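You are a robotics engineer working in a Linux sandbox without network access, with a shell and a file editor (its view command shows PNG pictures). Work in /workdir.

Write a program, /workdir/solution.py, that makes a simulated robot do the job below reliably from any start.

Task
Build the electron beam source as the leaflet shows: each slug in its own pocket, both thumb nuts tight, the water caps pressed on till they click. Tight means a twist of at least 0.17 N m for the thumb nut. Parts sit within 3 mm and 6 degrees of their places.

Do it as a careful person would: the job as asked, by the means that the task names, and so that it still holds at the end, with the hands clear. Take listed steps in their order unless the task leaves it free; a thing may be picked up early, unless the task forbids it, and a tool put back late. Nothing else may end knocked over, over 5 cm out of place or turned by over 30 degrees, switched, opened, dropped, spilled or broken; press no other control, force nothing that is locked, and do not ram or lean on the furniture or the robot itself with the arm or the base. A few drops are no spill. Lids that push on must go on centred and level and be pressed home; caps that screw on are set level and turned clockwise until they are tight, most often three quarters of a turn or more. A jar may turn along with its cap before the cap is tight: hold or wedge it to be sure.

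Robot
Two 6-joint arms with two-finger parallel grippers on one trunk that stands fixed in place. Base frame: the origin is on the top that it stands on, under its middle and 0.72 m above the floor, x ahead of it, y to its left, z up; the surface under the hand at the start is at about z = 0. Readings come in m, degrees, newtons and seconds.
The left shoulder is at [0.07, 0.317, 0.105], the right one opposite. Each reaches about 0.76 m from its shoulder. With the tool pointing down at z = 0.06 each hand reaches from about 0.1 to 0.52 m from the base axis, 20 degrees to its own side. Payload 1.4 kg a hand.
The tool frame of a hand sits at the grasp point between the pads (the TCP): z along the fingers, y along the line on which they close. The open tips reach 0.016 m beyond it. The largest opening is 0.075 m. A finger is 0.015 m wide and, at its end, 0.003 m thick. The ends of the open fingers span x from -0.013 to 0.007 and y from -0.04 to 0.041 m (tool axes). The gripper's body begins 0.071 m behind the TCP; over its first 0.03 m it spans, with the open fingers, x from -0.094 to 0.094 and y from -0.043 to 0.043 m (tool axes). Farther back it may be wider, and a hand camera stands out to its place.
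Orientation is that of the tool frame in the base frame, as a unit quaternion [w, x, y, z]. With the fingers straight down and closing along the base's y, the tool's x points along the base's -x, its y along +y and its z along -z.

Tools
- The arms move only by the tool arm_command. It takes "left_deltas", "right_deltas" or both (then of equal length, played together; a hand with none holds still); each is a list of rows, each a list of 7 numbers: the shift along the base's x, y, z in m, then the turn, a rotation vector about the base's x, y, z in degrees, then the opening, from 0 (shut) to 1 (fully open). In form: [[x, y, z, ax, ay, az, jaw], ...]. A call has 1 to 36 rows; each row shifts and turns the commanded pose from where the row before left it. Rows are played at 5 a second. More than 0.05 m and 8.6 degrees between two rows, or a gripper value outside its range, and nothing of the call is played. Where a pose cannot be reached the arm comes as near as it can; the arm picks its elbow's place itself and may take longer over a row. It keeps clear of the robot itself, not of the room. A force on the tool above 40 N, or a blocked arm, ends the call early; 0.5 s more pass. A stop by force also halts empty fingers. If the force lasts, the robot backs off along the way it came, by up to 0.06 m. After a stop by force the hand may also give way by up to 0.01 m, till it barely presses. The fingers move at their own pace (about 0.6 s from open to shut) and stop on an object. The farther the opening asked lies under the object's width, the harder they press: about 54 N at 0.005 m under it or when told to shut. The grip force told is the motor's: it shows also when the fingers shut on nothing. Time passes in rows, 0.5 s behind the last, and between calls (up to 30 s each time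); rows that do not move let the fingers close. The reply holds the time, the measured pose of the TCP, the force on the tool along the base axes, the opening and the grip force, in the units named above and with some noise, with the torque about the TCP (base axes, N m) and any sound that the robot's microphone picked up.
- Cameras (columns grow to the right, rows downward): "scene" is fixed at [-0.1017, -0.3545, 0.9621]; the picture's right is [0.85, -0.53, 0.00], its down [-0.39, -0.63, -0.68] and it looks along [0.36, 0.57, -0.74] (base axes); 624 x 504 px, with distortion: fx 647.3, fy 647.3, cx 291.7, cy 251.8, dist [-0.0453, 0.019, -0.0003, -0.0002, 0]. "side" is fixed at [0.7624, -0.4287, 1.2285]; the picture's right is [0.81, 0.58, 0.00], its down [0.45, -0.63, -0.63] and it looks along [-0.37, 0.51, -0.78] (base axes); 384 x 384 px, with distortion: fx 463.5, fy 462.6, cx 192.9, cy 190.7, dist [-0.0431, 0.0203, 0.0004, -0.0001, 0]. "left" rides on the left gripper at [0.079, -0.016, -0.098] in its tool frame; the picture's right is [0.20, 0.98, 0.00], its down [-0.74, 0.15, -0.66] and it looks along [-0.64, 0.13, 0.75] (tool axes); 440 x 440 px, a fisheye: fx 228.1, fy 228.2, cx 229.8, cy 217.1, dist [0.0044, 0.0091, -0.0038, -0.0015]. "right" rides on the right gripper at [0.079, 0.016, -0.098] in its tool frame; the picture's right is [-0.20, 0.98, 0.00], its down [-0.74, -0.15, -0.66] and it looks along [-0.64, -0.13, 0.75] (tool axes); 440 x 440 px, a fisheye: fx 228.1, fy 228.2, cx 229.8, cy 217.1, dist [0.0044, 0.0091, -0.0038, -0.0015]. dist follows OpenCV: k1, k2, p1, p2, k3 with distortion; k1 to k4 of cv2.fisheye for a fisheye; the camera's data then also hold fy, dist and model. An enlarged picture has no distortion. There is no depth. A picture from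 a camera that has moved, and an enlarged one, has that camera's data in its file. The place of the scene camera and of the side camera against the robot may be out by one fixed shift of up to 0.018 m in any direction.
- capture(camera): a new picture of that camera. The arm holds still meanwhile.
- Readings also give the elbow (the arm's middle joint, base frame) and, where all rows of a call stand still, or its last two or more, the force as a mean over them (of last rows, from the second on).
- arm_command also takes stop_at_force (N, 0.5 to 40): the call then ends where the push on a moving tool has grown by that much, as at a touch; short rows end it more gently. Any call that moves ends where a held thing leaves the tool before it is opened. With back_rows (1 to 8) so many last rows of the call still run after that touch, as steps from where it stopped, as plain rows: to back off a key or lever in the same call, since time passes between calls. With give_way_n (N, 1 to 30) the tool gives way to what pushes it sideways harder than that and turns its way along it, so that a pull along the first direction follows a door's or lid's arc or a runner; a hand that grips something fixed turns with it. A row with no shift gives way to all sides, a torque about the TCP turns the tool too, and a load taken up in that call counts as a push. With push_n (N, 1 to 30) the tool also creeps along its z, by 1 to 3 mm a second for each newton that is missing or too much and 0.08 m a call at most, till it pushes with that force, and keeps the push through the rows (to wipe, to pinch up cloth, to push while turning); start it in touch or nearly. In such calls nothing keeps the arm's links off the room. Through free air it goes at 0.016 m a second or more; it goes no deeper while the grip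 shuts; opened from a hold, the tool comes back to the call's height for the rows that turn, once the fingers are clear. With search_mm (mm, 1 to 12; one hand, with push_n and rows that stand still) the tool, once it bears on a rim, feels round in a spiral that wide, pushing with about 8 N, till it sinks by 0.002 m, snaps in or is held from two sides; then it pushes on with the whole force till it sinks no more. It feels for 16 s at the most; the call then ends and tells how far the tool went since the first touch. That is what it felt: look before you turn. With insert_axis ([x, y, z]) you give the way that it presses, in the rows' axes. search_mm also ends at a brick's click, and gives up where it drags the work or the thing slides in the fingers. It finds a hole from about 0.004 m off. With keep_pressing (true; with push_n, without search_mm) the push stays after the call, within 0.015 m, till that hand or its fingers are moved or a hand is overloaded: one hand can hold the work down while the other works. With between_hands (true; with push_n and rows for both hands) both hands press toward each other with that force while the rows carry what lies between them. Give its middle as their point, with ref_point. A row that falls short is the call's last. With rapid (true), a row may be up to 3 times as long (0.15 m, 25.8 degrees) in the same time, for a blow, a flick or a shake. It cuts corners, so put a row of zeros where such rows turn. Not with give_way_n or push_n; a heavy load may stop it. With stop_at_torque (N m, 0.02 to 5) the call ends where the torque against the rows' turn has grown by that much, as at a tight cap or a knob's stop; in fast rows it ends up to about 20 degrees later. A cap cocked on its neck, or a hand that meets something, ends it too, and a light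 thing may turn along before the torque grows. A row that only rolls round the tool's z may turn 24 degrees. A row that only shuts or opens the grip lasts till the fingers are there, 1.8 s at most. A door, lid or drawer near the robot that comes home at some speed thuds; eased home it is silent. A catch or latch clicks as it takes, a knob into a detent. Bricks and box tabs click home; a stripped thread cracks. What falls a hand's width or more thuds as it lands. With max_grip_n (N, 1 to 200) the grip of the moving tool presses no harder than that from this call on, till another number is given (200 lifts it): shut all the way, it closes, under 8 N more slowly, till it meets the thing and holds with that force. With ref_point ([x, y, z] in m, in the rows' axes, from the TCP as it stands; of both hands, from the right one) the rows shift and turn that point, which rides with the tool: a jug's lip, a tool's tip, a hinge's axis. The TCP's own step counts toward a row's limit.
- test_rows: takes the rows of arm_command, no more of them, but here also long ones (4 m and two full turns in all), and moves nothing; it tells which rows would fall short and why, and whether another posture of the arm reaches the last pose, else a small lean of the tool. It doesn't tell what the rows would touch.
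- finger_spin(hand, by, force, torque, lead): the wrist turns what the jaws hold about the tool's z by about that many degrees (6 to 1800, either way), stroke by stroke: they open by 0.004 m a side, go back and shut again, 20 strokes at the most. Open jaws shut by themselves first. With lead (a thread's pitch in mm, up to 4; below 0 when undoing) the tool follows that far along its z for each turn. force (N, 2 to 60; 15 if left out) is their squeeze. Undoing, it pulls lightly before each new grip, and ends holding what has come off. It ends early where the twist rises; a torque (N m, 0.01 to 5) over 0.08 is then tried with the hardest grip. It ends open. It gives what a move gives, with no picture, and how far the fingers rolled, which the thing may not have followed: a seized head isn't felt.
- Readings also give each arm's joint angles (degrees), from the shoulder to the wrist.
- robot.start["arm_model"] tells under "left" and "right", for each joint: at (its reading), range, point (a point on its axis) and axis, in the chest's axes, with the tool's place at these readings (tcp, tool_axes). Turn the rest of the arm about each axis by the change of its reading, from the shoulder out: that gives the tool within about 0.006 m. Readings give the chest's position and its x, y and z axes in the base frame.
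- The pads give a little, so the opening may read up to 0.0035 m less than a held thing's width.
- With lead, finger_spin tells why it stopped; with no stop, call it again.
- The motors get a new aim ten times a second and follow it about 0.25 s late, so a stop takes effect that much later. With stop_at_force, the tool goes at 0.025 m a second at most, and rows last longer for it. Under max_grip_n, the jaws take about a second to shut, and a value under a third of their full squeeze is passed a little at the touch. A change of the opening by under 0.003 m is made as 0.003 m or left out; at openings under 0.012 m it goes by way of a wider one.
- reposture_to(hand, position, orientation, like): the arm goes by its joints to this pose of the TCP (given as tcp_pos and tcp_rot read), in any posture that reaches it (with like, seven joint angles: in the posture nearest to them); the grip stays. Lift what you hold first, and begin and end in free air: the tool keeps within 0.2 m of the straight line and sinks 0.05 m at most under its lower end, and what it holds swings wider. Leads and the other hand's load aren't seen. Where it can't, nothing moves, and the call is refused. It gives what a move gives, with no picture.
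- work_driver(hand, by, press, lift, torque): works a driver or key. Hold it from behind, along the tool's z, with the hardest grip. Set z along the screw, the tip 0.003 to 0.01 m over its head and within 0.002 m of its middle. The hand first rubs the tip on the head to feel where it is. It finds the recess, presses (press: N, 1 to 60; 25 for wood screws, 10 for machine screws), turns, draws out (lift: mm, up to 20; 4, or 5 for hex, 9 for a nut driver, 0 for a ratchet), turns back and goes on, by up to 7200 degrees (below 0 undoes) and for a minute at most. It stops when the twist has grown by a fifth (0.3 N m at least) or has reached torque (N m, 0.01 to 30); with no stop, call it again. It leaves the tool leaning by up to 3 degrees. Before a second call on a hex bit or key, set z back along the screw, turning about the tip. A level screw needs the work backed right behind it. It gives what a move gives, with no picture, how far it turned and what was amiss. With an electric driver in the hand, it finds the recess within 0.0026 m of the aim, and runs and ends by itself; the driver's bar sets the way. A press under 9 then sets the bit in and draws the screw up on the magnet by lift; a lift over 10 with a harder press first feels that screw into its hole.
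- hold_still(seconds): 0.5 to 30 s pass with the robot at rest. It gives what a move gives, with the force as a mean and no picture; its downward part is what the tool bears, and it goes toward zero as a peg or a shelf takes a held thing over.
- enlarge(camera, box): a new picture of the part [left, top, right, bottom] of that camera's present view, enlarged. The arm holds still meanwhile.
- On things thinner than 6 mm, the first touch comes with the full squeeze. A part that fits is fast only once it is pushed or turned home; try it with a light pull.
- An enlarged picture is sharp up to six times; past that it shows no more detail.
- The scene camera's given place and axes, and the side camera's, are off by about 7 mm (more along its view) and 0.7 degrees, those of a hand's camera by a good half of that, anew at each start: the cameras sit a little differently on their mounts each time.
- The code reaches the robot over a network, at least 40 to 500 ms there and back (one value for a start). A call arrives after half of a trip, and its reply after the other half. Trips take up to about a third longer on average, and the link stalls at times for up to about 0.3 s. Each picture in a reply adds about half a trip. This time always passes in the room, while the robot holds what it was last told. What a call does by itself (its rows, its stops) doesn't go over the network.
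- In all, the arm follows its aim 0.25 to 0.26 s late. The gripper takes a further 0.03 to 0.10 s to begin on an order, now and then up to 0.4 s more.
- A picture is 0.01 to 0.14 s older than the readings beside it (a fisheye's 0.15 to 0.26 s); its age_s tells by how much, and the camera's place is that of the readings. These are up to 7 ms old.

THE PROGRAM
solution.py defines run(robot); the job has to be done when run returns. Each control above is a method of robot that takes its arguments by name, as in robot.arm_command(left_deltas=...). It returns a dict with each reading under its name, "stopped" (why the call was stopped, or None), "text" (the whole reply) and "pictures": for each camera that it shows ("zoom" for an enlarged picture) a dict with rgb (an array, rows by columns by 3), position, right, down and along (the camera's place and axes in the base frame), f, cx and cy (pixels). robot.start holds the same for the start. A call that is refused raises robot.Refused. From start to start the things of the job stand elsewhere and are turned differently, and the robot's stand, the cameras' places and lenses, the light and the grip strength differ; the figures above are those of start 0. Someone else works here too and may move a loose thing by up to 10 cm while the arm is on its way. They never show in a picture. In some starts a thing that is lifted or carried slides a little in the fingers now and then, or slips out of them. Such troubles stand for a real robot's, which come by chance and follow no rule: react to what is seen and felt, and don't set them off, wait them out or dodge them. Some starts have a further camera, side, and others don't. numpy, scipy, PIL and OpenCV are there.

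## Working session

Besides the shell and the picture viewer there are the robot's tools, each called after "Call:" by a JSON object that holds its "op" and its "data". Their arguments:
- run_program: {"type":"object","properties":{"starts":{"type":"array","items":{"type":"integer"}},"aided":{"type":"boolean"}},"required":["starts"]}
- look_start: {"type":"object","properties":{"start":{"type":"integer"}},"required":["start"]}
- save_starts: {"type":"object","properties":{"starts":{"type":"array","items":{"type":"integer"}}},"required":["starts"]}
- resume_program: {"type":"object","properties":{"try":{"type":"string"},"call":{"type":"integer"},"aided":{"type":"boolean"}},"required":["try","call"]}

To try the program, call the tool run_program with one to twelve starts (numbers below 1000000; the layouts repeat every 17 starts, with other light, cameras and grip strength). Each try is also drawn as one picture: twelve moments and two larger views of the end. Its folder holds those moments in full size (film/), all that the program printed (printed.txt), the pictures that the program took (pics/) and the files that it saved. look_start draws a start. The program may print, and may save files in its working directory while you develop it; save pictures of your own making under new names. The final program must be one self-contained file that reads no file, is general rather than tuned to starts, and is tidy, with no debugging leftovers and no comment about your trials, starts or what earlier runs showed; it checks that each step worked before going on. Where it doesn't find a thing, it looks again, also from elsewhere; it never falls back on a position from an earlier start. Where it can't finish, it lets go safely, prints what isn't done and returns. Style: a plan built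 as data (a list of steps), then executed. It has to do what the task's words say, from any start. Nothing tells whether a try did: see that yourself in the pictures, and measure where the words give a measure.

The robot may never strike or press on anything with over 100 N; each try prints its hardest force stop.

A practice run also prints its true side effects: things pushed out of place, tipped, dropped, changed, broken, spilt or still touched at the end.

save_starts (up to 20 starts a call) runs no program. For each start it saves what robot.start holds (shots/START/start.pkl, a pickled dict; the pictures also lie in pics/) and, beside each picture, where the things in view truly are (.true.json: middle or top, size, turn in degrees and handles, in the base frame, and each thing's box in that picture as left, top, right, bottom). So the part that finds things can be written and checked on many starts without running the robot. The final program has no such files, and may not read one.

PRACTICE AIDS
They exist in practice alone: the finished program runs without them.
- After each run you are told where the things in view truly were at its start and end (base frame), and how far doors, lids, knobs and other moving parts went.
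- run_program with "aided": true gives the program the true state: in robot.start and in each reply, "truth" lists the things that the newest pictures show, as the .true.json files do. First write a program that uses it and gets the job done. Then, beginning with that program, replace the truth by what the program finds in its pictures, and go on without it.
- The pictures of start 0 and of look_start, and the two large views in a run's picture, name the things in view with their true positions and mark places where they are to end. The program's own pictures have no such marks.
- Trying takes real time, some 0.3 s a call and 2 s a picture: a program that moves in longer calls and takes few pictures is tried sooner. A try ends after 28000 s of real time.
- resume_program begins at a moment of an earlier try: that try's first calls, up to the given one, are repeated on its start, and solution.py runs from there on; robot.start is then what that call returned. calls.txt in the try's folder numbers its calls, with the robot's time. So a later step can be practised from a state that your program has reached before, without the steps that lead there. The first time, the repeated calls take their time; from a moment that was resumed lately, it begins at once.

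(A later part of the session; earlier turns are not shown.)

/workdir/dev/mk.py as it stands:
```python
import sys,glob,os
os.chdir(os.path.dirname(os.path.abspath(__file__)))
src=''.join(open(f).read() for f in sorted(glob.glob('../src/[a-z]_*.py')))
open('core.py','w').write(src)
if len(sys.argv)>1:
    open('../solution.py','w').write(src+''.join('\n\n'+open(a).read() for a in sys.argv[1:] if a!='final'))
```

```bash
cd /workdir/dev; for f in dbg.py x7.py off.py dv.py sf.py lg.py; do echo "#### $f"; cat $f; done | cut -c1-220
```

```text
#### dbg.py
import pickle, time, sys, traceback
np.set_printoptions(linewidth=200,suppress=True,precision=1)
LOG=[]; LOGF=open('log.txt','w'); T0=time.process_time(); STATE={'n':0,'truth':None,'time':0}
def log(*a): print(f'[{STATE["n"]} t{STATE["time"]:.0f}]',*a,file=LOGF,flush=True)
KEYS=('stopped','text','time','truth','pictures')
class Spy:
    def __init__(s,r): s.r=r; s.start=r.start; s.Refused=r.Refused
    def __getattr__(s,name):
        def call(**k):
            out=getattr(s.r,name)(**k); STATE['n']+=1
            if out.get('truth'): STATE['truth']=out['truth']
            STATE['time']=out.get('time',STATE['time'])
            if out.get('stopped'): log('STOP',name,out['stopped'][:110])
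            extra={k:v for k,v in out.items() if k not in KEYS and not k.startswith(('left','right','chest','enlarged','head','stop'))}
            if name!='enlarge' and (extra or any(w in out['text'].lower() for w in('sound','heard','click','thud','crack','short'))): log('TEXT',extra,' | '.join(l for l in out['text'].split('\n') if not l.startswith(('l
            return out
        return call
_fit=fit
SHAPES={id(v):k for k,v in list(globals().items()) if isinstance(v,Shape)}
def fit(shape,start,prior,v,but=None,tries=2):
    f=_fit(shape,start,prior,v,but,tries); who=sys._getframe(1).f_code.co_name
    if who in('examine','sight','measure'): who=sys._getframe(2).f_code.co_name
    if who=='shows': who='confirm'
    if who!='sightings':
        name=SHAPES.get(id(shape),'?')
        log(' fit',who,name,f'{f.score:.2f} w{f.weakest:.2f} sh{f.share:.2f} e{f.evidence:.0f}',step_between(start,f.pose),'at',f.pose[:3,3])
        LOG.append(dict(n=STATE['n'],who=who,shape=name,start=start,prior=prior,pose=f.pose,score=f.score,jpg=cv2.imencode('.jpg',v.rgb,[1,97])[1],f=v.f,cx=v.centre[0]+.4,cy=v.centre[1]+.4,camera=v.camera,truth=STATE['tr
            screens=[('balls',s.middles,s.radii) if isinstance(s,Balls) else (SHAPES.get(id(s.shape),'hand'),s.pose) for s in v.screens if s is not but],arm=getattr(v,'arm',None)))
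    return f
_view=Arm.view
def view(self,box):
    v=_view(self,box); v.arm=dict(side=self.side,width=self.width,joints=self.joints,tool=self.tool,errors=self.errors,mount=self.mount,stand=self.cell.stand); return v
Arm.view=view
def traced(f):
    def g(*a,**k):
        log(f.__name__); return f(*a,**k)
    return g
_choose=choose_leg
def choose_leg(cell,parts,step):
    l=_choose(cell,parts,step); log('LEG',step.part,l.arm.side,'cost',round(l.cost),'hold',round(np.degrees(np.arccos(-l.hold[2,2]))),'from',l.start[:3,3],'to',l.end[:3,3],'j',l.arm.joints_for(l.start@l.hold).round(),l.a
_print=print
def print(*a,**k):
    if 'file' not in k: log('PRINT',*a)
    if not str(a[0]).startswith('Done'): _print(*a,**k)
def finish():
    _print('cpu',round(time.process_time()-T0),'calls',STATE['n']); pickle.dump(LOG,open('d.pkl','wb'))
def save_state(cell,tag):
    A=[{k:v for k,v in vars(a).items() if k not in('cell','robot','camera','load','reply')}|{'load':cell.parts.index(a.load) if a.load else None,'reply':{k:v for k,v in a.reply.items() if k!='pictures'}} for a in cell.ar
    S=dict(arms=A,stand=cell.stand,posts=[(p.camera.name,p.lens) for p in cell.posts],racks=[r.pose for r in cell.racks],leaflet=cell.leaflet.pose,parts=[(p.kind.name,p.pose,p.name,p.seated,p.ends_known) for p in cell.pa
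    pickle.dump(S,open(f'state_{STATE["n"]}.pkl','wb')); log('STATE',tag,STATE['n'])
def load_state(robot,path):
    S=pickle.load(open(path,'rb')); r=Spy(robot); r.start=STATE['start']=S['start']; STATE['n']=S['n']; cell=Cell(r,KIT)
    cell.stand=S['stand']; cell.posts=[Post(cell,Camera(r,n),l) for n,l in S['posts']]; cell.racks=[Thing(RACK,p) for p in S['racks']]; cell.leaflet=Thing(LEAFLET,S['leaflet']); cell.surveyed=True
    for k,pose,name,seated,known in S['parts']:
        p=Part(KINDS[k],pose,name.split()[0] if len(KINDS[k].colours)>1 else (KINDS[k].colours or [None])[0]); p.seated,p.ends_known=seated,known; cell.parts.append(p)
    for a,d in zip(cell.arms,S['arms']):
        vars(a).update(d); a.load=None if d['load'] is None else cell.parts[d['load']]
    return cell
def begin(robot):
    STATE['start']={k:v for k,v in robot.start.items() if k!='truth'}; cell=Cell(Spy(robot),KIT); persist(cell,survey,tries=4); print('missing',dict(cell.missing()),'leaflet',untwist(cell.leaflet.pose)); return cell
def tr(name): return [(t['centre'],t['yaw'],t['tilt']) for t in STATE['truth'] or [] if name in t['name']]

def wrap(name,after):
    f=globals()[name]
    def g(*a,**k):
        out=f(*a,**k); log(name.upper(),*after(out,*a)); return out
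    globals()[name]=g
wrap('lower',lambda o,arm,*a:(arm.load.name,round(o,1),arm.push))
wrap('feel_in',lambda o,arm,*a:(arm.load.name,round(o,1)))
wrap('locate',lambda o,arm,part,seat:(part.name,o,untwist(inv(seat)@part.pose)))
wrap('take',lambda o,leg:(leg.part.name,round(leg.arm.width,1),leg.arm.reply[leg.arm.side+'_grasp_force']))
_send=Arm.send
def send(self,*a,**k):
    out=_send(self,*a,**k); who=[sys._getframe(i).f_code.co_name for i in (1,2)]
    if who[1]=='pull_tight': STATE.setdefault('tw',[]).append(self.torque)
    if who[1]=='press_on': log('PUSH',self.push,round(gap_under(self,shift(z=39.8)),1),round(self.width,1),self.reply.get('heard'))
    if who==['trace','tighten'] and self.jaw==0: log('STROKE',self.torque,round(self.width,1),self.tool[:3,3])
    return out
Arm.send=send
wrap('pull_tight',lambda o,arm,g,idle:(o,idle,STATE.pop('tw',None),round(arm.width,1),tr('nut')))
_recover=recover
def recover(cell):
    for arm in cell.arms:
        if arm.load and not arm.holds_load(): print('LOST',arm.load.name,(arm.tool@arm.held)[:3,3]); STATE['lost']=arm.load.kind.name.split()[0]
    cell.surveyed and save_state(cell,'recover'); _recover(cell)

def proceed(cell,k0):
    try:
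        for k in range(k0,len(PLAN)):
            save_state(cell,k)
            if not persist(cell,PLAN[k].skill,PLAN[k]): print('gave up at',k,PLAN[k]); break
        else: print('all done')
        for arm in cell.arms:
            if not persist(cell,wind_up,arm,tries=3): persist(cell,release,arm,tries=2)
    finally: finish()
#### x7.py
def run(robot): proceed(begin(robot),0)
#### off.py
from dv import *
import io,builtins
def offline(run,n):
    class R: Refused=KeyError
    S=pickle.load(open(f'/workdir/runs/{run}/state_{n}.pkl','rb')); r=R(); r.start=S['start']; cell=Cell(r,KIT)
    cell.stand=S['stand']; cell.posts=[Post(cell,Camera(r,n),l) for n,l in S['posts']]; cell.racks=[Thing(RACK,p) for p in S['racks']]; cell.leaflet=Thing(LEAFLET,S['leaflet']); cell.surveyed=True
    for k,pose,name,seated,known in S['parts']:
        p=Part(KINDS[k],pose,name.split()[0] if len(KINDS[k].colours)>1 else (KINDS[k].colours or [None])[0]); p.seated,p.ends_known=seated,known; cell.parts.append(p)
    for a,d in zip(cell.arms,S['arms']):
        vars(a).update(d); a.load=None if d['load'] is None else cell.parts[d['load']]
    return cell
#### dv.py
from core import *
import pickle,json,time,sys,os
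np.set_printoptions(linewidth=200,suppress=True,precision=2)
def camera_of(p,O=(0,0,0)): return frame(p['right'],p['down'],p['along'],np.array(p['position'])*1000-O)
def draw(view,shape,pose,s=1.5,im=None,col=(0,255,0),gamma=.75):
    if im is None: im=cv2.resize((255*(view.rgb[...,::-1]/255.)**gamma).astype(np.uint8),None,fx=s,fy=s,interpolation=cv2.INTER_CUBIC)
    if shape is None: return im
    e,_=view.edges_of(shape,pose)
    for a in (view.project(moved(pose,e[:,:3]))+.5)*s-.5:
        cv2.circle(im,(int(a[0]*16),int(a[1]*16)),10,col,-1,cv2.LINE_AA,4)
    return im
def sheet(ims,n=3,name='a'):
    h=max(i.shape[0] for i in ims); w=max(i.shape[1] for i in ims)
    ims=[cv2.copyMakeBorder(i,0,h-i.shape[0],0,w-i.shape[1],0) for i in ims]
    while len(ims)%n: ims.append(ims[0]*0)
    cv2.imwrite(f'/workdir/pics/{name}.png',np.vstack([np.hstack(ims[i:i+n]) for i in range(0,len(ims),n)]))
def bundle(build,par,items,free,widths=(2,2,1.5,1.5,1,1,.8,.8),psig=2.0,offset=False):
    """items: [views,pose,prior,start,arg]"""
    par=dict(par); p0=dict(par); n=len(free)+2; off=np.zeros(2)
    for w in widths:
        H=np.zeros((n+6*len(items),)*2); b=np.zeros(len(H)); sc=[]
        for i,k in enumerate(free): H[i,i]+=1/psig**2; b[i]+=(p0[k]-par[k])/psig**2
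        H[n-2,n-2]+=1 if offset else 1e9; H[n-1,n-1]+=1 if offset else 1e9
        cache={}
        for j,it in enumerate(items):
            views,pose,prior,start,arg=it; ix=np.r_[np.arange(n),n+6*j+np.arange(6)]
            for v in views:
                a=v.arg if hasattr(v,'arg') else arg
                if a not in cache: cache[a]=[build(par,a)]+[build({**par,k:par[k]+1e-3},a) for k in free]
                S=cache[a]; eye=moved(inv(pose),[v.eye])[0]
                E=[np.vstack([p.edges(eye) for p in s.pieces]) for s in S]
                m=~S[0].hides(E[0][:,:3]+E[0][:,6:],eye)&v.sees(moved(pose,E[0][:,:3]))
                if m.sum()<5: continue
                u,nn,J=v.trace(pose,E[0][m]); scale=v.f/norm(moved(pose,E[0][m,:3])-v.eye,axis=1)
                Jp=[]
                for e in E[1:]:
                    d=((v.project(moved(pose,e[m,:3]))-u)*nn).sum(1)/1e-3 if len(e)==len(m) else 0*scale
                    Jp.append(np.where(np.abs(d)<10*scale,d,0))
                J=np.c_[np.array(Jp).T,nn,np.einsum('ni,nij->nj',nn,J)]
                ww=w*max(1,np.median(scale)/4)
                o,s=v.peaks(u,nn,ww); bel=s*np.exp(-.5*(o/ww)**2); sc.append(bel.max(1).mean()); bel/=bel.sum(1,keepdims=True)+.15
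                H[np.ix_(ix,ix)]+=J.T@(J*bel.sum(1)[:,None])/ww**2; b[ix]+=J.T@(bel*o).sum(1)/ww**2
            s_=slice(n+6*j,n+6*j+6); H[s_,s_]+=inv(prior); b[s_]-=inv(prior)@untwist(inv(start)@pose)
        x=np.linalg.solve(H,b)
        for i,k in enumerate(free): par[k]+=x[i]
        off+=x[n-2:n]
        for j,it in enumerate(items):
            it[1]=it[1]@twist(x[n+6*j:n+6*j+6])
            for v in it[0]: v.centre=v.centre+x[n-2:n]
    sd=np.sqrt(np.diag(inv(H)))
    print('score',round(np.mean(sc),3),'off',off,' '.join(f'{k}={par[k]:.2f}({sd[i]:.2f})' for i,k in enumerate(free)))
    return par
def oproj(p,c):
    m=p.get('model'); fy=p.get('fy',p['f'])
    if m=='fisheye':
        r=np.hypot(c[...,0],c[...,1])+1e-12; th=np.arctan2(r,c[...,2]); k=p['dist']
        s=th*(1+k[0]*th**2+k[1]*th**4+k[2]*th**6+k[3]*th**8)/r; x,y=c[...,0]*s,c[...,1]*s
    else:
        x,y=c[...,0]/c[...,2],c[...,1]/c[...,2]
        if m=='radial':
            k=p['dist']; r2=x*x+y*y; s=1+k[0]*r2+k[1]*r2**2+k[4]*r2**3
            x,y=x*s+2*k[2]*x*y+k[3]*(r2+2*x*x), y*s+k[2]*(r2+2*y*y)+2*k[3]*x*y
    return np.stack([p['f']*x+p['cx'],fy*y+p['cy']],-1)
def fake(p,f=None,c=None,size=None):
    f=f or p['f']; size=size or p['rgb'].shape[1::-1]; c=(p['cx'],p['cy']) if c is None else c
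    x,y=np.meshgrid(np.arange(size[0])+.5,np.arange(size[1])+.5); u=(oproj(p,np.dstack([(x-c[0])/f,(y-c[1])/f,1+0*x]))-.5).astype(np.float32)
    return dict(rgb=cv2.remap(p['rgb'],u,None,cv2.INTER_CUBIC),f=f,cx=c[0],cy=c[1],**{k:p[k] for k in('position','right','down','along')})
def shot(i):
    st=pickle.load(open(f'/workdir/shots/{i}/start.pkl','rb')); T={}
    for cam in st['pictures']:
        for t in json.load(open(f'/workdir/shots/{i}/pics/000_{cam}.true.json'))['things']: T[tuple(t['centre'])]=t
    T=list(T.values()); pole=max([t['centre'] for t in T if t['name']=='pole piece'],key=lambda c:c[1])
    return st,T,np.array([pole[0]*1000-110,pole[1]*1000+180,0])
def load(run):
    i=int(run.split('start')[1])%17; st,T,O=shot(i); L=pickle.load(open(f'/workdir/runs/{run}/d.pkl','rb')); V=[]
    for d in L:
        sc=[Balls(*b) for b in d['screens']]+[Thing(PLATE,shift()),Thing(TRUNK,shift(*-O))]
        if d.get('hand'): sc.append(Thing(hand_shape(d['hand'][0],round(d['hand'][1])),d['hand'][2]))
        v=View(d,d['camera'],sc); v.tag=d['tag']; v.d=d; V.append(v)
    for t in T: t['p']=np.array(t['centre'])*1000-O
    return V,T,O
import core
def loadfits(run):
    L=pickle.load(open(f'/workdir/runs/{run}/d.pkl','rb'))
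    for d in L:
        sc=[Balls(*s[1:]) if s[0]=='balls' else Thing(hand_shape(d['arm']['side'],round(d['arm']['width'])) if s[0]=='hand' else getattr(core,s[0]),s[1]) for s in d['screens']]
        d['get']=lambda d=d,sc=sc: View({**d,'rgb':cv2.imdecode(d['jpg'],1)},d['camera'],sc)
    return L
def showfits(ds,n=4,size=380,name='a'):
    ims=[]
    for d in ds:
        v=d['get'](); im=draw(v,getattr(core,d['shape'],None),d['pose'],size/v.size[0]); cv2.putText(im,f"{d['n']} {d['who']} {d['score']:.2f}",(4,14),0,.5,(0,0,255),1); ims.append(im)
    sheet(ims,n,name)
#### sf.py
from dv import *
L=loadfits(sys.argv[1]); a,b=int(sys.argv[2]),int(sys.argv[3]); showfits([d for d in L if a<=d['n']<=b and (len(sys.argv)<5 or d['who'] in sys.argv[4:] or d['shape'] in sys.argv[4:])][:16])
#### lg.py
import sys,re
run,a,b=sys.argv[1],int(sys.argv[2]),int(sys.argv[3]); skip=sys.argv[4:] 
for l in open(f'/workdir/runs/{run}/log.txt'):
    m=re.match(r'\[(\d+) t\d+\] +(.*)',l)
    if m and a<=int(m[1])<=b and "TEXT {'stopped" not in l and not any(s in l for s in skip):
        print(m[1],re.sub(r' +',' ',re.sub(r'; the commanded.*|stopped in |arm_command |: the force on the tool changed by as much as was asked','',m[2]))[:190])
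```

```bash
cd /workdir; cp solution.py dev/final_045.py; rm -rf src_bak6; cp -r src src_bak6; python - <<'E'
from PIL import Image
im=Image.open('runs/045_start169/film.png').convert('RGB'); im.crop((0,400,1280,1000)).save('pics/e169.png')
E
cd dev; python mk.py dbg.py x7.py; ls ../solution.py
```

```text
../solution.py
```

View /workdir/pics/e169.png

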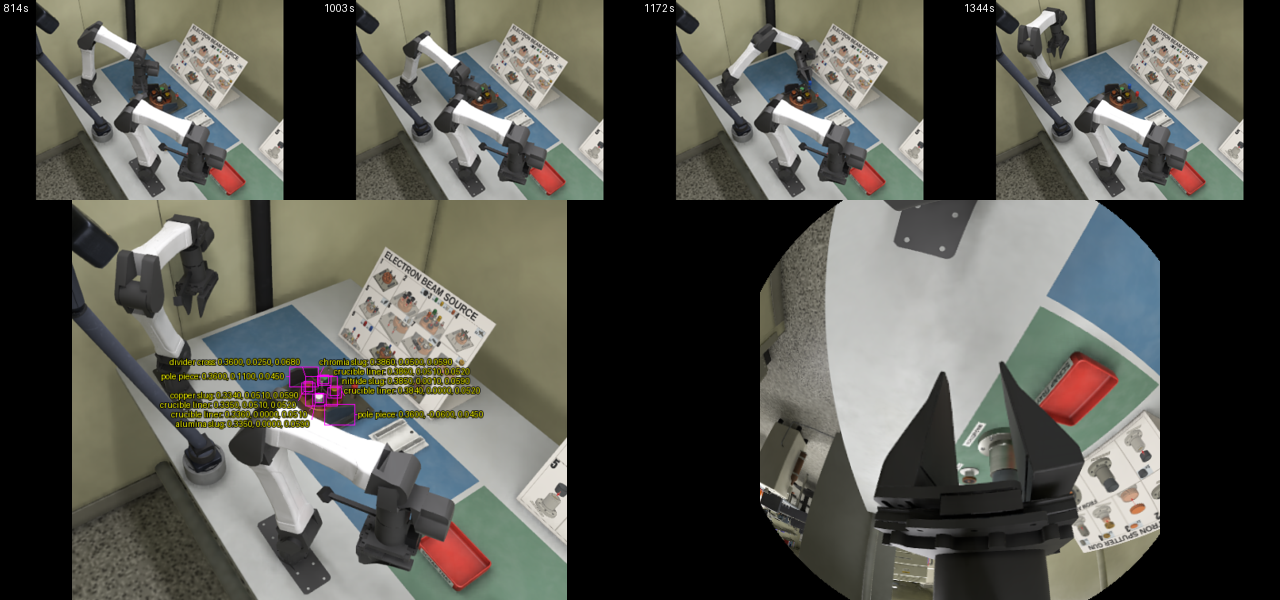

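Call:
{"op": "run_program", "data": {"starts": [165]}}

```text
start 165: the program ran to its end; ended at 1515 s after 1069 calls; force stops 0; side effects: none; picture: runs/046_start165/film.png
truly, at the start (base frame, m): crucible liner middle [0.142, 0.105, 0.009], turned -169.0 degrees; copper slug middle [0.535, 0.235, 0.012], turned 72.0 degrees; crucible liner middle [0.261, 0.122, 0.009], turned -126.0 degrees; alumina slug middle [0.282, 0.24, 0.012], turned 97.0 degrees; crucible liner middle [0.163, -0.031, 0.009], turned 2.0 degrees; nitride slug middle [0.224, 0.331, 0.012], turned 80.0 degrees; crucible liner middle [0.228, 0.227, 0.009], turned -21.0 degrees; chromia slug middle [0.236, 0.041, 0.012], turned -103.0 degrees; divider cross middle [0.421, 0.159, 0.026], turned -86.0 degrees; pole piece middle [0.455, -0.255, 0.038], turned -90.0 degrees; pole piece middle [0.455, -0.325, 0.038], turned 90.0 degrees; ceramic insulator middle [0.232, -0.2, 0.009], turned 58.0 degrees; ceramic insulator middle [0.181, -0.393, 0.009], turned -7.0 degrees; emitter block middle [0.127, -0.477, 0.007], turned 159.0 degrees; thumb nut middle [0.178, -0.147, 0.007], turned 178.0 degrees; thumb nut middle [0.363, -0.47, 0.007], turned -121.0 degrees
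truly, at the end (base frame, m): crucible liner middle [0.384, -0.099, 0.052], turned 160.0 degrees; copper slug middle [0.334, -0.05, 0.059], turned 32.0 degrees; crucible liner middle [0.336, -0.1, 0.052], turned -160.0 degrees; alumina slug middle [0.335, -0.099, 0.059], turned 151.0 degrees; crucible liner middle [0.384, -0.05, 0.052], turned -144.0 degrees; nitride slug middle [0.384, -0.1, 0.059], turned -24.0 degrees; crucible liner middle [0.335, -0.05, 0.052], turned 174.0 degrees; chromia slug middle [0.383, -0.05, 0.059], turned -138.0 degrees; divider cross middle [0.36, -0.075, 0.068], turned -89.0 degrees; pole piece middle [0.36, 0.01, 0.045], turned -90.0 degrees; pole piece middle [0.36, -0.16, 0.045], turned -91.0 degrees; ceramic insulator middle [0.252, -0.049, 0.021], turned 75.0 degrees; ceramic insulator middle [0.252, -0.101, 0.021], turned 169.0 degrees; emitter block middle [0.251, -0.075, 0.037], turned -90.0 degrees; thumb nut middle [0.252, -0.049, 0.051], turned -140.0 degrees; thumb nut middle [0.252, -0.101, 0.051], turned -20.0 degrees
missing {} leaflet [221.5  50.1   0.    0.    0.    7.7]
Trouble: the right arm did not get there: stopped in row 10 (right hand): the held thing left the tool; the commanded pose is now the measured one
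LOST nut [  76.4 -184.5  123.5]
Trouble: the right arm did not get there: stopped in row 6 (right hand): the held thing left the tool; the commanded pose is now the measured one
LOST nut [-203.2  -10.8   53.9]
Trouble: the blue cap does not click
all done
cpu 92 calls 1069
```

```bash
cd /workdir; grep STATE runs/046_start165/log.txt | head -14; cat dev/x15.py; cat src/d_arm.py
```

```text
[54 t74] STATE 0 54
[85 t120] STATE 1 85
[118 t156] STATE 2 118
[151 t192] STATE 3 151
[182 t231] STATE 4 182
[216 t274] STATE 5 216
[243 t311] STATE 6 243
[272 t344] STATE 7 272
[309 t385] STATE 8 309
[344 t423] STATE 9 344
[375 t463] STATE 10 375
[428 t533] STATE 11 428
[456 t568] STATE 12 456
[489 t613] STATE 13 489
_detect=Cell.detect
def detect(self,viewer,box,cells,least):
    n=len(self.parts); out=_detect(self,viewer,box,cells,least)
    log('DETECT',getattr(viewer,'side',None) or viewer.camera.name,out.sum(),[p.name for p in self.parts[n:]]); SEQ.append((getattr(viewer,'side',None) or viewer.camera.name)[:2]+'+'*(len(self.parts)-n)); return out
Cell.detect=detect; SEQ=[]
_ca=colour_among
def colour_among(colours,h,s,b): return _ca(colours,h,s,min(b,0.87))
def run(robot):
    cell=begin(robot); print(' '.join(SEQ)); print([(p.name,round(tilt(p.pose))) for p in cell.parts if tilt(p.pose)>20]); finish()
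# ------------------------------------------------------------------------------------------- arms

FLOOR = 38.0    # the arms travel as if the bench were this much higher, in case a part has been moved
LIFT = 55.0


def links(joints):
    """Frames of the upper arm, forearm, wrist and tool, from the arm's foot."""
    q = np.moveaxis(np.asarray(joints, float), -1, 0)
    upper = rot('z', q[0]) @ shift(20, 0, 105) @ rot('y', q[1])
    fore = upper @ shift(z=264) @ rot('y', q[2])
    wrist = fore @ shift(-60, 0, 245) @ rot('y', q[3] - 180)
    return upper, fore, wrist, wrist @ shift(z=-74) @ rot('x', q[4]) @ rot('z', q[5]) @ DOWN @ shift(44, 0, 166.3)


def solve(tool):
    """Joint angles for tool poses given from the arm's foot; nan where there are none."""
    hub = tool @ shift(-44, 0, -166.3) @ DOWN
    x, y, z = np.moveaxis(hub[..., :3, 3], -1, 0)
    swing = np.arctan2(y, x)
    turn = rot('z', -np.degrees(swing)) @ hub
    pitch = np.arctan2(turn[..., 0, 2], turn[..., 2, 2])
    out, up = np.hypot(x, y) - 20 + 74 * np.sin(pitch), z - 105 + 74 * np.cos(pitch)
    fore = np.hypot(60, 245)
    cosine = (out ** 2 + up ** 2 - 264 ** 2 - fore ** 2) / (2 * 264 * fore)
    bend = np.arccos(np.where(np.abs(cosine) < 1, cosine, np.nan))
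    shoulder = np.arctan2(out, up) - np.arctan2(fore * np.sin(bend), 264 + fore * cosine)
    elbow = bend + np.arctan2(60, 245)
    return np.degrees(np.stack([swing, shoulder, elbow, pitch + np.pi - shoulder - elbow,
                                -np.arcsin(turn[..., 1, 2].clip(-1, 1)),
                                np.arctan2(turn[..., 1, 0], turn[..., 1, 1])], -1))


def posture(swing, out, up, pitch, roll, spin):
    """Joint angles that hold the tool so far out and up, turned so from pointing down."""
    return solve(rot('z', swing) @ shift(out, 0, up) @ rot('y', pitch) @ rot('x', roll) @ rot('z', spin) @ DOWN)


def camera_reading(picture):
    return frame(picture['right'], picture['down'], picture['along'], 1000 * np.array(picture['position']))


class Camera:
    """Takes enlarged pictures of chosen places."""

    def __init__(self, robot, name):
        self.robot, self.name = robot, name
        picture = robot.start['pictures'][name]
        self.f, self.centre = picture['f'], np.array([picture['cx'], picture['cy']])
        self.size = np.array(np.shape(picture['rgb'])[1::-1])
        self.fisheye = picture.get('model') == 'fisheye'
        self.reading = camera_reading(picture)

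    def pixels(self, pose, points):
        local = moved(inv(pose), points)
        off = norm(local[..., :2], axis=-1, keepdims=True) + 1e-9
        angle = np.arctan2(off, local[..., 2:])
        return self.centre + self.f * local[..., :2] / off * (angle if self.fisheye else np.tan(angle.clip(0, 1.4)))

    def box(self, pose, points, margin, widest=1000):
        pixels = self.pixels(pose, points).clip(0, self.size)
        middle, half = (pixels.min(0) + pixels.max(0)) / 2, np.ptp(pixels, axis=0) / 2 + margin
        half = np.clip((half / self.size).max() * self.size, self.size / 12, np.minimum(widest, self.size / 2))
        middle = middle.clip(half, self.size - half)
        return np.r_[middle - half, middle + half]

    def enlarge(self, box):
        return self.robot.enlarge(camera=self.name, box=[int(v) for v in box])['pictures']['zoom']


class Arm:
    """One arm with its hand camera. It learns how its true pose differs from its readings."""

    OFFSETS, PLAY, FOOT, TOOL, SAG = slice(0, 6), slice(6, 12), slice(12, 15), slice(15, 21), slice(21, 24)
    PLAY_SIZE = np.array([0.08, 0.08, 0.1, 0.15, 0.15, 0.2])

    def __init__(self, cell, side):
        self.cell, self.robot, self.side = cell, cell.robot, side
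        self.root = shift(60, 300 if side == 'left' else -300)
        self.camera = Camera(self.robot, side)
        self.tiles = [np.r_[self.camera.centre + corner, self.camera.centre + corner + 180] for corner in ([-160, -157], [-20, -157])]
        self.errors = np.zeros(24)
        self.cover = spread(1.2, 0.7, 0.8, 2.5, 1.2, 2, *self.PLAY_SIZE, 16, 16, 6,
                            1, 1, 1, 0.3, 0.3, 0.3, 0.3, 0.4, 0.3)
        self.joints, self.load, self.held, self.parking = None, None, None, None
        self.note(self.robot.start)
        self.aim, self.jaw = self.reading, self.width
        self.stated_mount = self.mount = inv(self.reading) @ self.camera.reading

    # What is known of the arm

    def note(self, reply):
        w, x, y, z = reply[self.side + '_tcp_rot']
        reading = shift(*1000 * np.array(reply[self.side + '_tcp_pos']))
        reading[:3, :3] = Rotation.from_quat([x, y, z, w]).as_matrix()
        self.width, self.reply = 1000 * reply[self.side + '_width'], reply
        self.cell.sounds += f' {reply["heard"]}' if reply.get('heard') else ''
        self.note_pose(reading)

    def note_pose(self, reading):
        joints = solve(inv(self.root) @ reading)
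        if self.joints is not None:
            kept = np.ones(24)
            kept[self.PLAY] = np.exp(-np.abs(joints - self.joints) / 8)
            self.errors, self.cover = self.errors * kept, self.cover * np.outer(kept, kept)
            self.cover[self.PLAY, self.PLAY] += np.diag(self.PLAY_SIZE ** 2 * (1 - kept[self.PLAY] ** 2))
        self.reading, self.joints = reading, joints

    def bending(self, joints, errors):
        """True minus read joint angles."""
        fore = np.radians(joints[..., 1] + joints[..., 2])
        levers = np.stack([np.sin(np.radians(joints[..., 1])), np.sin(fore) - 1,
                           np.sin(fore + np.radians(joints[..., 3]))], -1)
        out = np.zeros_like(joints) + errors[self.OFFSETS] + errors[self.PLAY]
        out[..., 1:4] += errors[self.SAG] * np.cumsum(levers[..., ::-1], -1)[..., ::-1]
        return out

    def foot(self, errors=None):
        return shift(*(self.errors if errors is None else errors)[self.FOOT]) @ self.cell.stand @ self.root

    def frames(self, joints, errors=None):
        errors = self.errors if errors is None else errors
        *frames, tool = (self.foot(errors) @ link for link in links(joints + self.bending(joints, errors)))
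        return *frames, tool @ twist(errors[self.TOOL])

    def joints_for(self, tool):
        true = solve(inv(self.foot()) @ tool @ inv(twist(self.errors[self.TOOL])))
        return true - self.bending(true, self.errors)

    def raised(self, tools, height):
        """Poses of the tool so much higher; close to the arm's pedestal they also draw away from it."""
        out = tools[..., :2, 3] - self.foot()[:2, 3]
        away = unit(out) * np.clip(125 - norm(out, axis=-1), 0, 0.5 * height)[..., None]
        return shift(away[..., 0], away[..., 1], height) @ tools

    def headroom(self, tools):
        """How far the tool is raised from these poses: less than usual where the joints would run out."""
        return np.where(self.leeway(self.joints_for(self.raised(tools, LIFT))) > 1.5, LIFT, LIFT / 2)

    def leeway(self, joints):
        """Degrees to the nearest joint limit."""
        low, high = LIMITS[self.side]
        return np.nan_to_num(np.minimum(joints - low, high - joints).min(-1), nan=-2.0)

    @property
    def tool(self):
        return self.frames(self.joints)[3]

    @property
    def hitch(self):
        """Why the last move ended early, if it did."""
        return self.reply.get('stopped') or next((why for key, why in self.reply.items() if 'out of reach' in key), None)

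    @property
    def parked(self):
        return self.parking is not None and np.abs(self.parking - self.joints).max() < 3

    @property
    def torque(self):
        return self.reply[self.side + '_wrist_torque'][2]

    @property
    def push(self):
        return self.reply[self.side + '_contact_force'][2]

    @property
    def lens(self):
        return self.tool @ self.mount

    def balls(self, joints, width=None):
        """Middles and radii of balls round the links, then round the hand."""
        frames = self.frames(joints)
        hand = hand_balls(self.side, round(min(self.width if width is None else width, STROKE)))
        middles = [moved(frames[k], LINK_BALLS[LINK_BALLS[:, 0] == k, 1:4]) for k in range(3)]
        return np.concatenate(middles + [moved(frames[3], hand[:, :3])], -2), np.r_[LINK_BALLS[:, 4], hand[:, 3]]

    def body(self, joints=None):
        middles, radii = self.balls(self.joints if joints is None else joints)
        return Balls(middles[radii > 2.9], np.maximum(radii[radii > 2.9], 8))

    def clearance(self, joints, things, width=None, load=None, floor=0.0, swell=1.0, cap=25.0):
        """Least gap, for each set of joint angles, between the things and the arm with a load's points."""
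        middles, radii = self.balls(joints, width)
        upper, count = middles[:, :4], len(LINK_BALLS)
        hand, large = middles[:, count:][:, radii[count:] > 10], radii[count:][radii[count:] > 10]
        own = (norm(hand[:, :, None] - upper[:, None], axis=-1) - swell * large[:, None] - radii[:4]).min((1, 2))
        radii = np.minimum(swell * radii, radii + 25 * (swell - 1))
        if load is not None:
            middles = np.concatenate([middles, moved(self.frames(joints)[3], load)], 1)
            radii = np.r_[radii, np.ones(len(load))]
        pedestal = Thing(PEDESTAL_ZONE, self.foot())
        gaps = np.minimum(middles[..., 2] - radii - floor, cap).ravel()
        points, sizes = middles.reshape(-1, 3), np.tile(radii, len(middles))
        for thing in [pedestal] + things:
            near = np.tile(np.arange(len(radii)) >= (3 if thing is pedestal else 0), len(middles))
            if isinstance(thing, Thing):
                near &= points[:, 2] - sizes < thing.corners[:, 2].max() + cap
            gaps[near] = np.minimum(gaps[near], thing.gaps(points[near], sizes[near], cap))
        return np.minimum(gaps.reshape(len(middles), -1).min(1), own)

    # Seeing

    def view(self, box):
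        picture = self.camera.enlarge(box)
        self.note_pose(camera_reading(picture) @ inv(self.stated_mount))
        hand = Thing(hand_shape(self.side, round(self.width)), self.tool)
        if self.load:
            self.load.pose = self.tool @ self.held
        return View(picture, self.lens, [hand, self.cell.other(self).body()] + self.cell.screens())

    def look_at(self, points, margin=12):
        return self.view(self.camera.box(self.lens, points, margin, 115))

    def find_mount(self):
        """Finds how the camera sits on the hand, from the fingers in its picture."""
        outline = Shape(*hand_shape(self.side, round(self.width, 1)).pieces[2::3])
        tips = grid([-30, 10], [-55, 55], [-25, 25])
        view = View(self.camera.enlarge(self.camera.box(self.stated_mount, tips, 0)), self.stated_mount)
        found = fit(outline, shift(), spread(4, 4, 4, 0.35, 0.35, 0.35), view, tries=4)
        if found.score > 0.7:
            self.mount = inv(found.pose) @ self.stated_mount
        return found.score > 0.7

    def sight(self, view, thing, loose, least, tries=2):
        """Fits a thing to a view, and corrects by it what is known of the arm's errors.

        loose is the covariance of the thing's own pose. The fit is given as the arm then has it.
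        """
        def apparent(errors):
            return untwist(inv(thing.pose) @ view.camera @ inv(self.frames(self.joints, errors)[3] @ self.mount) @ thing.pose)

        rates = np.transpose([(apparent(self.errors + 0.01 * e) - apparent(self.errors)) / 0.01 for e in np.eye(24)])
        for doubt in (0.1, 6.0):
            cover = self.cover.copy()
            cover[self.PLAY, self.PLAY] += np.diag(doubt * self.PLAY_SIZE ** 2)
            own = rates @ cover @ rates.T
            found = fit(thing.shape, thing.pose, own + loose, view, thing, tries)
            if found.score > least:
                share = own @ inv(own + loose) @ untwist(inv(thing.pose) @ found.pose)
                for _ in range(3):
                    self.errors = self.errors + cover @ rates.T @ inv(own) @ (share - apparent(self.errors))
                gain = cover @ rates.T @ inv(own + loose)
                self.cover = cover - gain @ (own + loose - found.cover) @ gain.T
                break
        correction, view.camera = self.lens @ inv(view.camera), self.lens
        return found._replace(pose=correction @ found.pose)

    def look_at_plate(self):
        """Sights the part of the plate that the camera sees best."""
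        pixels = self.camera.pixels(self.lens, PLATE_MARKS)
        open_view = (norm(pixels - self.camera.centre, axis=1) < 215) & (pixels[:, 1] < self.camera.centre[1] + 90)
        if open_view.sum() < 4:
            return False
        return self.sight(self.look_at(PLATE_MARKS[open_view], 8), self.cell.plate, np.zeros((6, 6)), 0.48).score > 0.48

    def stations(self, count=2500):
        """Joint angles, spread at random, that hold the hand clear over the bench."""
        joints = posture(*np.random.default_rng(count).uniform(
            [-115, 140, 90, -55, -25, -100], [115, 500, 280, 12, 25, 100], (count, 6)).T)
        return joints[self.leeway(joints) > 4]

    def in_view(self, joints, points):
        """Which points lie in that part of the picture which the fingers leave open."""
        pixels = self.camera.pixels(self.frames(joints)[3] @ self.mount, points) - self.camera.centre
        return (np.abs(pixels - [0, -65]) < [135, 90]).all(-1)

    def doubt(self, joints):
        """How much a sighting from each set of joint angles would tell."""
        back = inv(self.frames(joints)[3])
        rates = np.stack([untwist(back @ self.frames(joints, self.errors + 0.01 * e)[3]) / 0.01 for e in np.eye(24)], -1)
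        return np.linalg.slogdet(rates @ self.cover @ rates.transpose(0, 2, 1) + spread(0.7, 0.7, 0.7, 0.2, 0.2, 0.2))[1]

    # Moving

    def visit(self, stations, merits, room=22.0, but=None):
        """Goes to the best of the stations that it can get to, and tells which that is."""
        order = np.argsort(-merits)[:400]
        things = self.cell.obstacles(self, but)
        for some in np.array_split(order, 1 + len(order) // 40):
            for k in some[self.clearance(stations[some], things, None, self.load_points(), FLOOR) > room][:2]:
                corners = self.find_way(stations[k])
                if corners is not None:
                    self.follow(corners)
                    return k
        raise Trouble(f'the {self.side} arm has nowhere to go')

    def send(self, readings, rest=1, **options):
        """Plays rows that lead the commanded pose through the given read poses."""
        jaw = float(np.clip(self.jaw / STROKE, 0, 1))
        steps = [step_between(a, b) for a, b in zip([self.aim] + readings, readings)] + [np.zeros(6)] * rest
        rows = [[*map(float, step[:3] / 1000), *map(float, step[3:]), jaw] for step in steps]
        for first in range(0, len(rows), 36):
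            try:
                self.note(self.robot.arm_command(**{self.side + '_deltas': rows[first:first + 36]}, **options))
            except self.robot.Refused as refusal:
                raise Trouble(f'a move was refused: {refusal}') from None
            if self.hitch:
                self.aim = self.reading
                return False
        self.aim = readings[-1] if readings else self.aim
        return True

    def slide(self, step, pace=12.0, rest=1, **options):
        """Moves the commanded pose straight by a step in the robot's axes, at pace mm a row."""
        count = int(np.ceil(max(norm(step[:3]) / pace, norm(step[3:]) / 5, 1)))
        return self.send([stepped(self.aim, step * k / count) for k in range(1, count + 1)], rest, **options)

    def rise(self, height, pace=8.0):
        step = (self.raised(self.tool, height) - self.tool)[:3, 3] @ self.cell.stand[:3, :3]
        return self.slide(np.r_[step, 0, 0, 0], pace)

    def rise_clear(self):
        """Takes the hand up till it is over all that stands on the bench."""
        if self.tool[2, 3] < 105:
            self.aim = self.reading
            self.rise(110 - self.tool[2, 3])

    def draw_in(self):
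        """Moves the hand a little toward a place over its own foot, where it hides less of the bench."""
        out = self.reading[:2, 3] - self.root[:2, 3]
        up = np.clip(160 - self.reading[2, 3], 0, 30)
        self.slide(np.r_[-unit(out) * np.clip(norm(out) - 160, 0, 70), up, 0, 0, 0], stop_at_force=14)

    def reading_for(self, tool):
        joints = self.joints_for(tool)
        if np.min(self.leeway(joints)) < -1:
            raise Trouble('the hand cannot reach there')
        return self.root @ links(joints)[3]

    def step_to(self, tool):
        """The step in the robot's axes from the present reading to a true pose of the tool."""
        return step_between(self.reading, self.reading_for(tool))

    def trace(self, tools, **options):
        """Leads the tool through true poses, one to a row, as high over them as it is commanded now."""
        lead = shift(z=np.clip(self.aim[2, 3] - self.reading[2, 3], -2, 10))
        return self.send(list(lead @ self.reading_for(tools)), **options)

    def reach(self, tool, pace=12.0, **options):
        return self.slide(self.step_to(tool), pace, **options)

    def settle(self, tool, within=0.35):
        """Creeps to a pose in free air, making up for the lag of the soft joints."""
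        lag = step_between(self.aim, self.reading)
        for _ in range(6):
            step = self.step_to(tool)
            miss = step_between(self.tool @ shift(z=25), tool @ shift(z=25))
            if norm(miss[:2]) < within and abs(miss[2]) < 3 * within and norm(miss[3:]) < 1.5 * within:
                return
            self.insist(self.slide(0.9 * step, 8.0))
            if norm((step_between(self.aim, self.reading) - lag)[:3]) > 10:
                raise Trouble(f'the {self.side} hand is held up by something')

    def insist(self, arrived):
        if not arrived:
            raise Trouble(f'the {self.side} arm did not get there: {self.hitch}')

    def spans(self, width):
        return -5 < self.width - width < 3

    def holds_load(self):
        return self.spans(self.load.kind.span(inv(self.held)))

    def mind_load(self):
        if not self.holds_load():
            raise Trouble(f'the {self.load.name} has left the fingers')

    def set_jaw(self, width, **options):
        self.jaw = min(width, STROKE)
        self.send([], 2, **options)

    def load_points(self):
        return None if self.load is None else moved(self.held, self.load.points)

    def travel(self, goal):
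        """Goes to the goal's joint angles by a way that is clear of everything."""
        for margin in (14.0, 6.0) if self.leeway(goal) > -1 else ():
            corners = self.find_way(goal, margin)
            if corners is not None:
                return self.follow(corners)
        raise Trouble(f'the {self.side} arm finds no clear way')

    def follow(self, corners):
        readings = []
        for a, b in zip(corners, corners[1:]):
            tools = self.root @ links(np.linspace(a, b, 9))[3]
            steps = np.array([step_between(p, q) for p, q in zip(tools, tools[1:])])
            count = int(8 * max(norm(steps[:, :3], axis=1).max() / 34, norm(steps[:, 3:], axis=1).max() / 7.2)) + 1
            shares = np.r_[0.4, np.arange(count + 1) + 1.0, count + 1.4] / (count + 1.4)
            shares[1:-1] -= 0.2 / (count + 1.4)
            readings += list(self.root @ links(a + shares[:, None] * (b - a))[3])
        self.aim = self.reading
        self.insist(self.send(readings, 2))

    def byways(self, ends, random, count=70):
        """Joint angles by which a way between two ends may lead: over them, higher up or drawn in."""
        between = ends[0] + random.uniform(-0.3, 1.3, (count, 1)).clip(0, 1) * (ends[1] - ends[0])
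        aside = ([0, -5, 85, 70, 0, 0] - between) * [0, 1, 1, 1, 1, 0] + random.normal(0, [20, 12, 15, 15, 15, 50], (count, 6))
        over = self.joints_for(np.array([shift(z=z) @ tool for tool in self.frames(ends)[3] for z in (25, 60)]))
        drawn_in = posture(*random.uniform([ends[:, 0].min() - 15, 110, 70, -15, -10, -100],
                                           [ends[:, 0].max() + 15, 260, 200, 25, 10, 100], (2 * count, 6)).T)
        joints = np.vstack([between + random.uniform(0, 1, (count, 1)) ** 2 * aside, over, drawn_in])
        return joints[self.leeway(joints) > 0]

    def find_way(self, goal, margin=14.0):
        """Corners in joint space from here to the goal, found by growing a tree from either end."""
        things = self.cell.obstacles(self)
        width, load = max(self.width, self.jaw), self.load_points()
        ends = np.array([self.joints, goal])
        end_gaps, end_points = self.clearance(ends, things, width, load, FLOOR), self.frames(ends)[3][:, :3, 3]

        def free(a, b):
            joints = np.linspace(a, b, int(np.abs((b - a) * [1, 1, 1, 0.7, 0.6, 0.4]).max() / 1.3) + 3)
            away = norm(self.frames(joints)[3][:, None, :3, 3] - end_points, axis=-1)
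            needed = (end_gaps - 1.5 + margin / 90 * away).min(1).clip(None, margin)
            return all((self.clearance(joints[some], things, width, load, FLOOR, cap=16) >= needed[some]).all()
                       for some in (slice(1, None, 6), slice(None)))

        if free(*ends):
            return ends
        random, trees = np.random.default_rng(len(self.cell.shunned)), [[[end]] for end in ends]
        for _ in range(6):
            nodes = self.byways(ends, random)
            nodes = nodes[self.clearance(nodes, things, width, load, FLOOR) > margin]
            for node in sorted(nodes, key=lambda joints: norm(ends - joints, axis=1).sum()):
                joined = []
                for tree in sorted(trees, key=len):
                    nearest = sorted(tree, key=lambda way: norm((way[-1] - node) * [1, 1, 1, 1, 1, 0.4]))[:2]
                    way = next((way for way in nearest if free(way[-1], node)), None)
                    if way and len(tree) <= 25 + 3 * min(map(len, trees)) or way and joined:
                        tree.append(way + [node])
                        joined.append(tree)
                if len(joined) == 2:
                    return straightened(trees[0][-1] + trees[1][-1][-2::-1], free)
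        return None


def straightened(corners, free):
    """Leaves out the corners that a way does not need."""
    if len(corners) < 3:
        return corners
    last = next((k for k in range(len(corners) - 1, 1, -1) if free(corners[0], corners[k])), 1)
    return corners[:1] + straightened(corners[last:], free)
```

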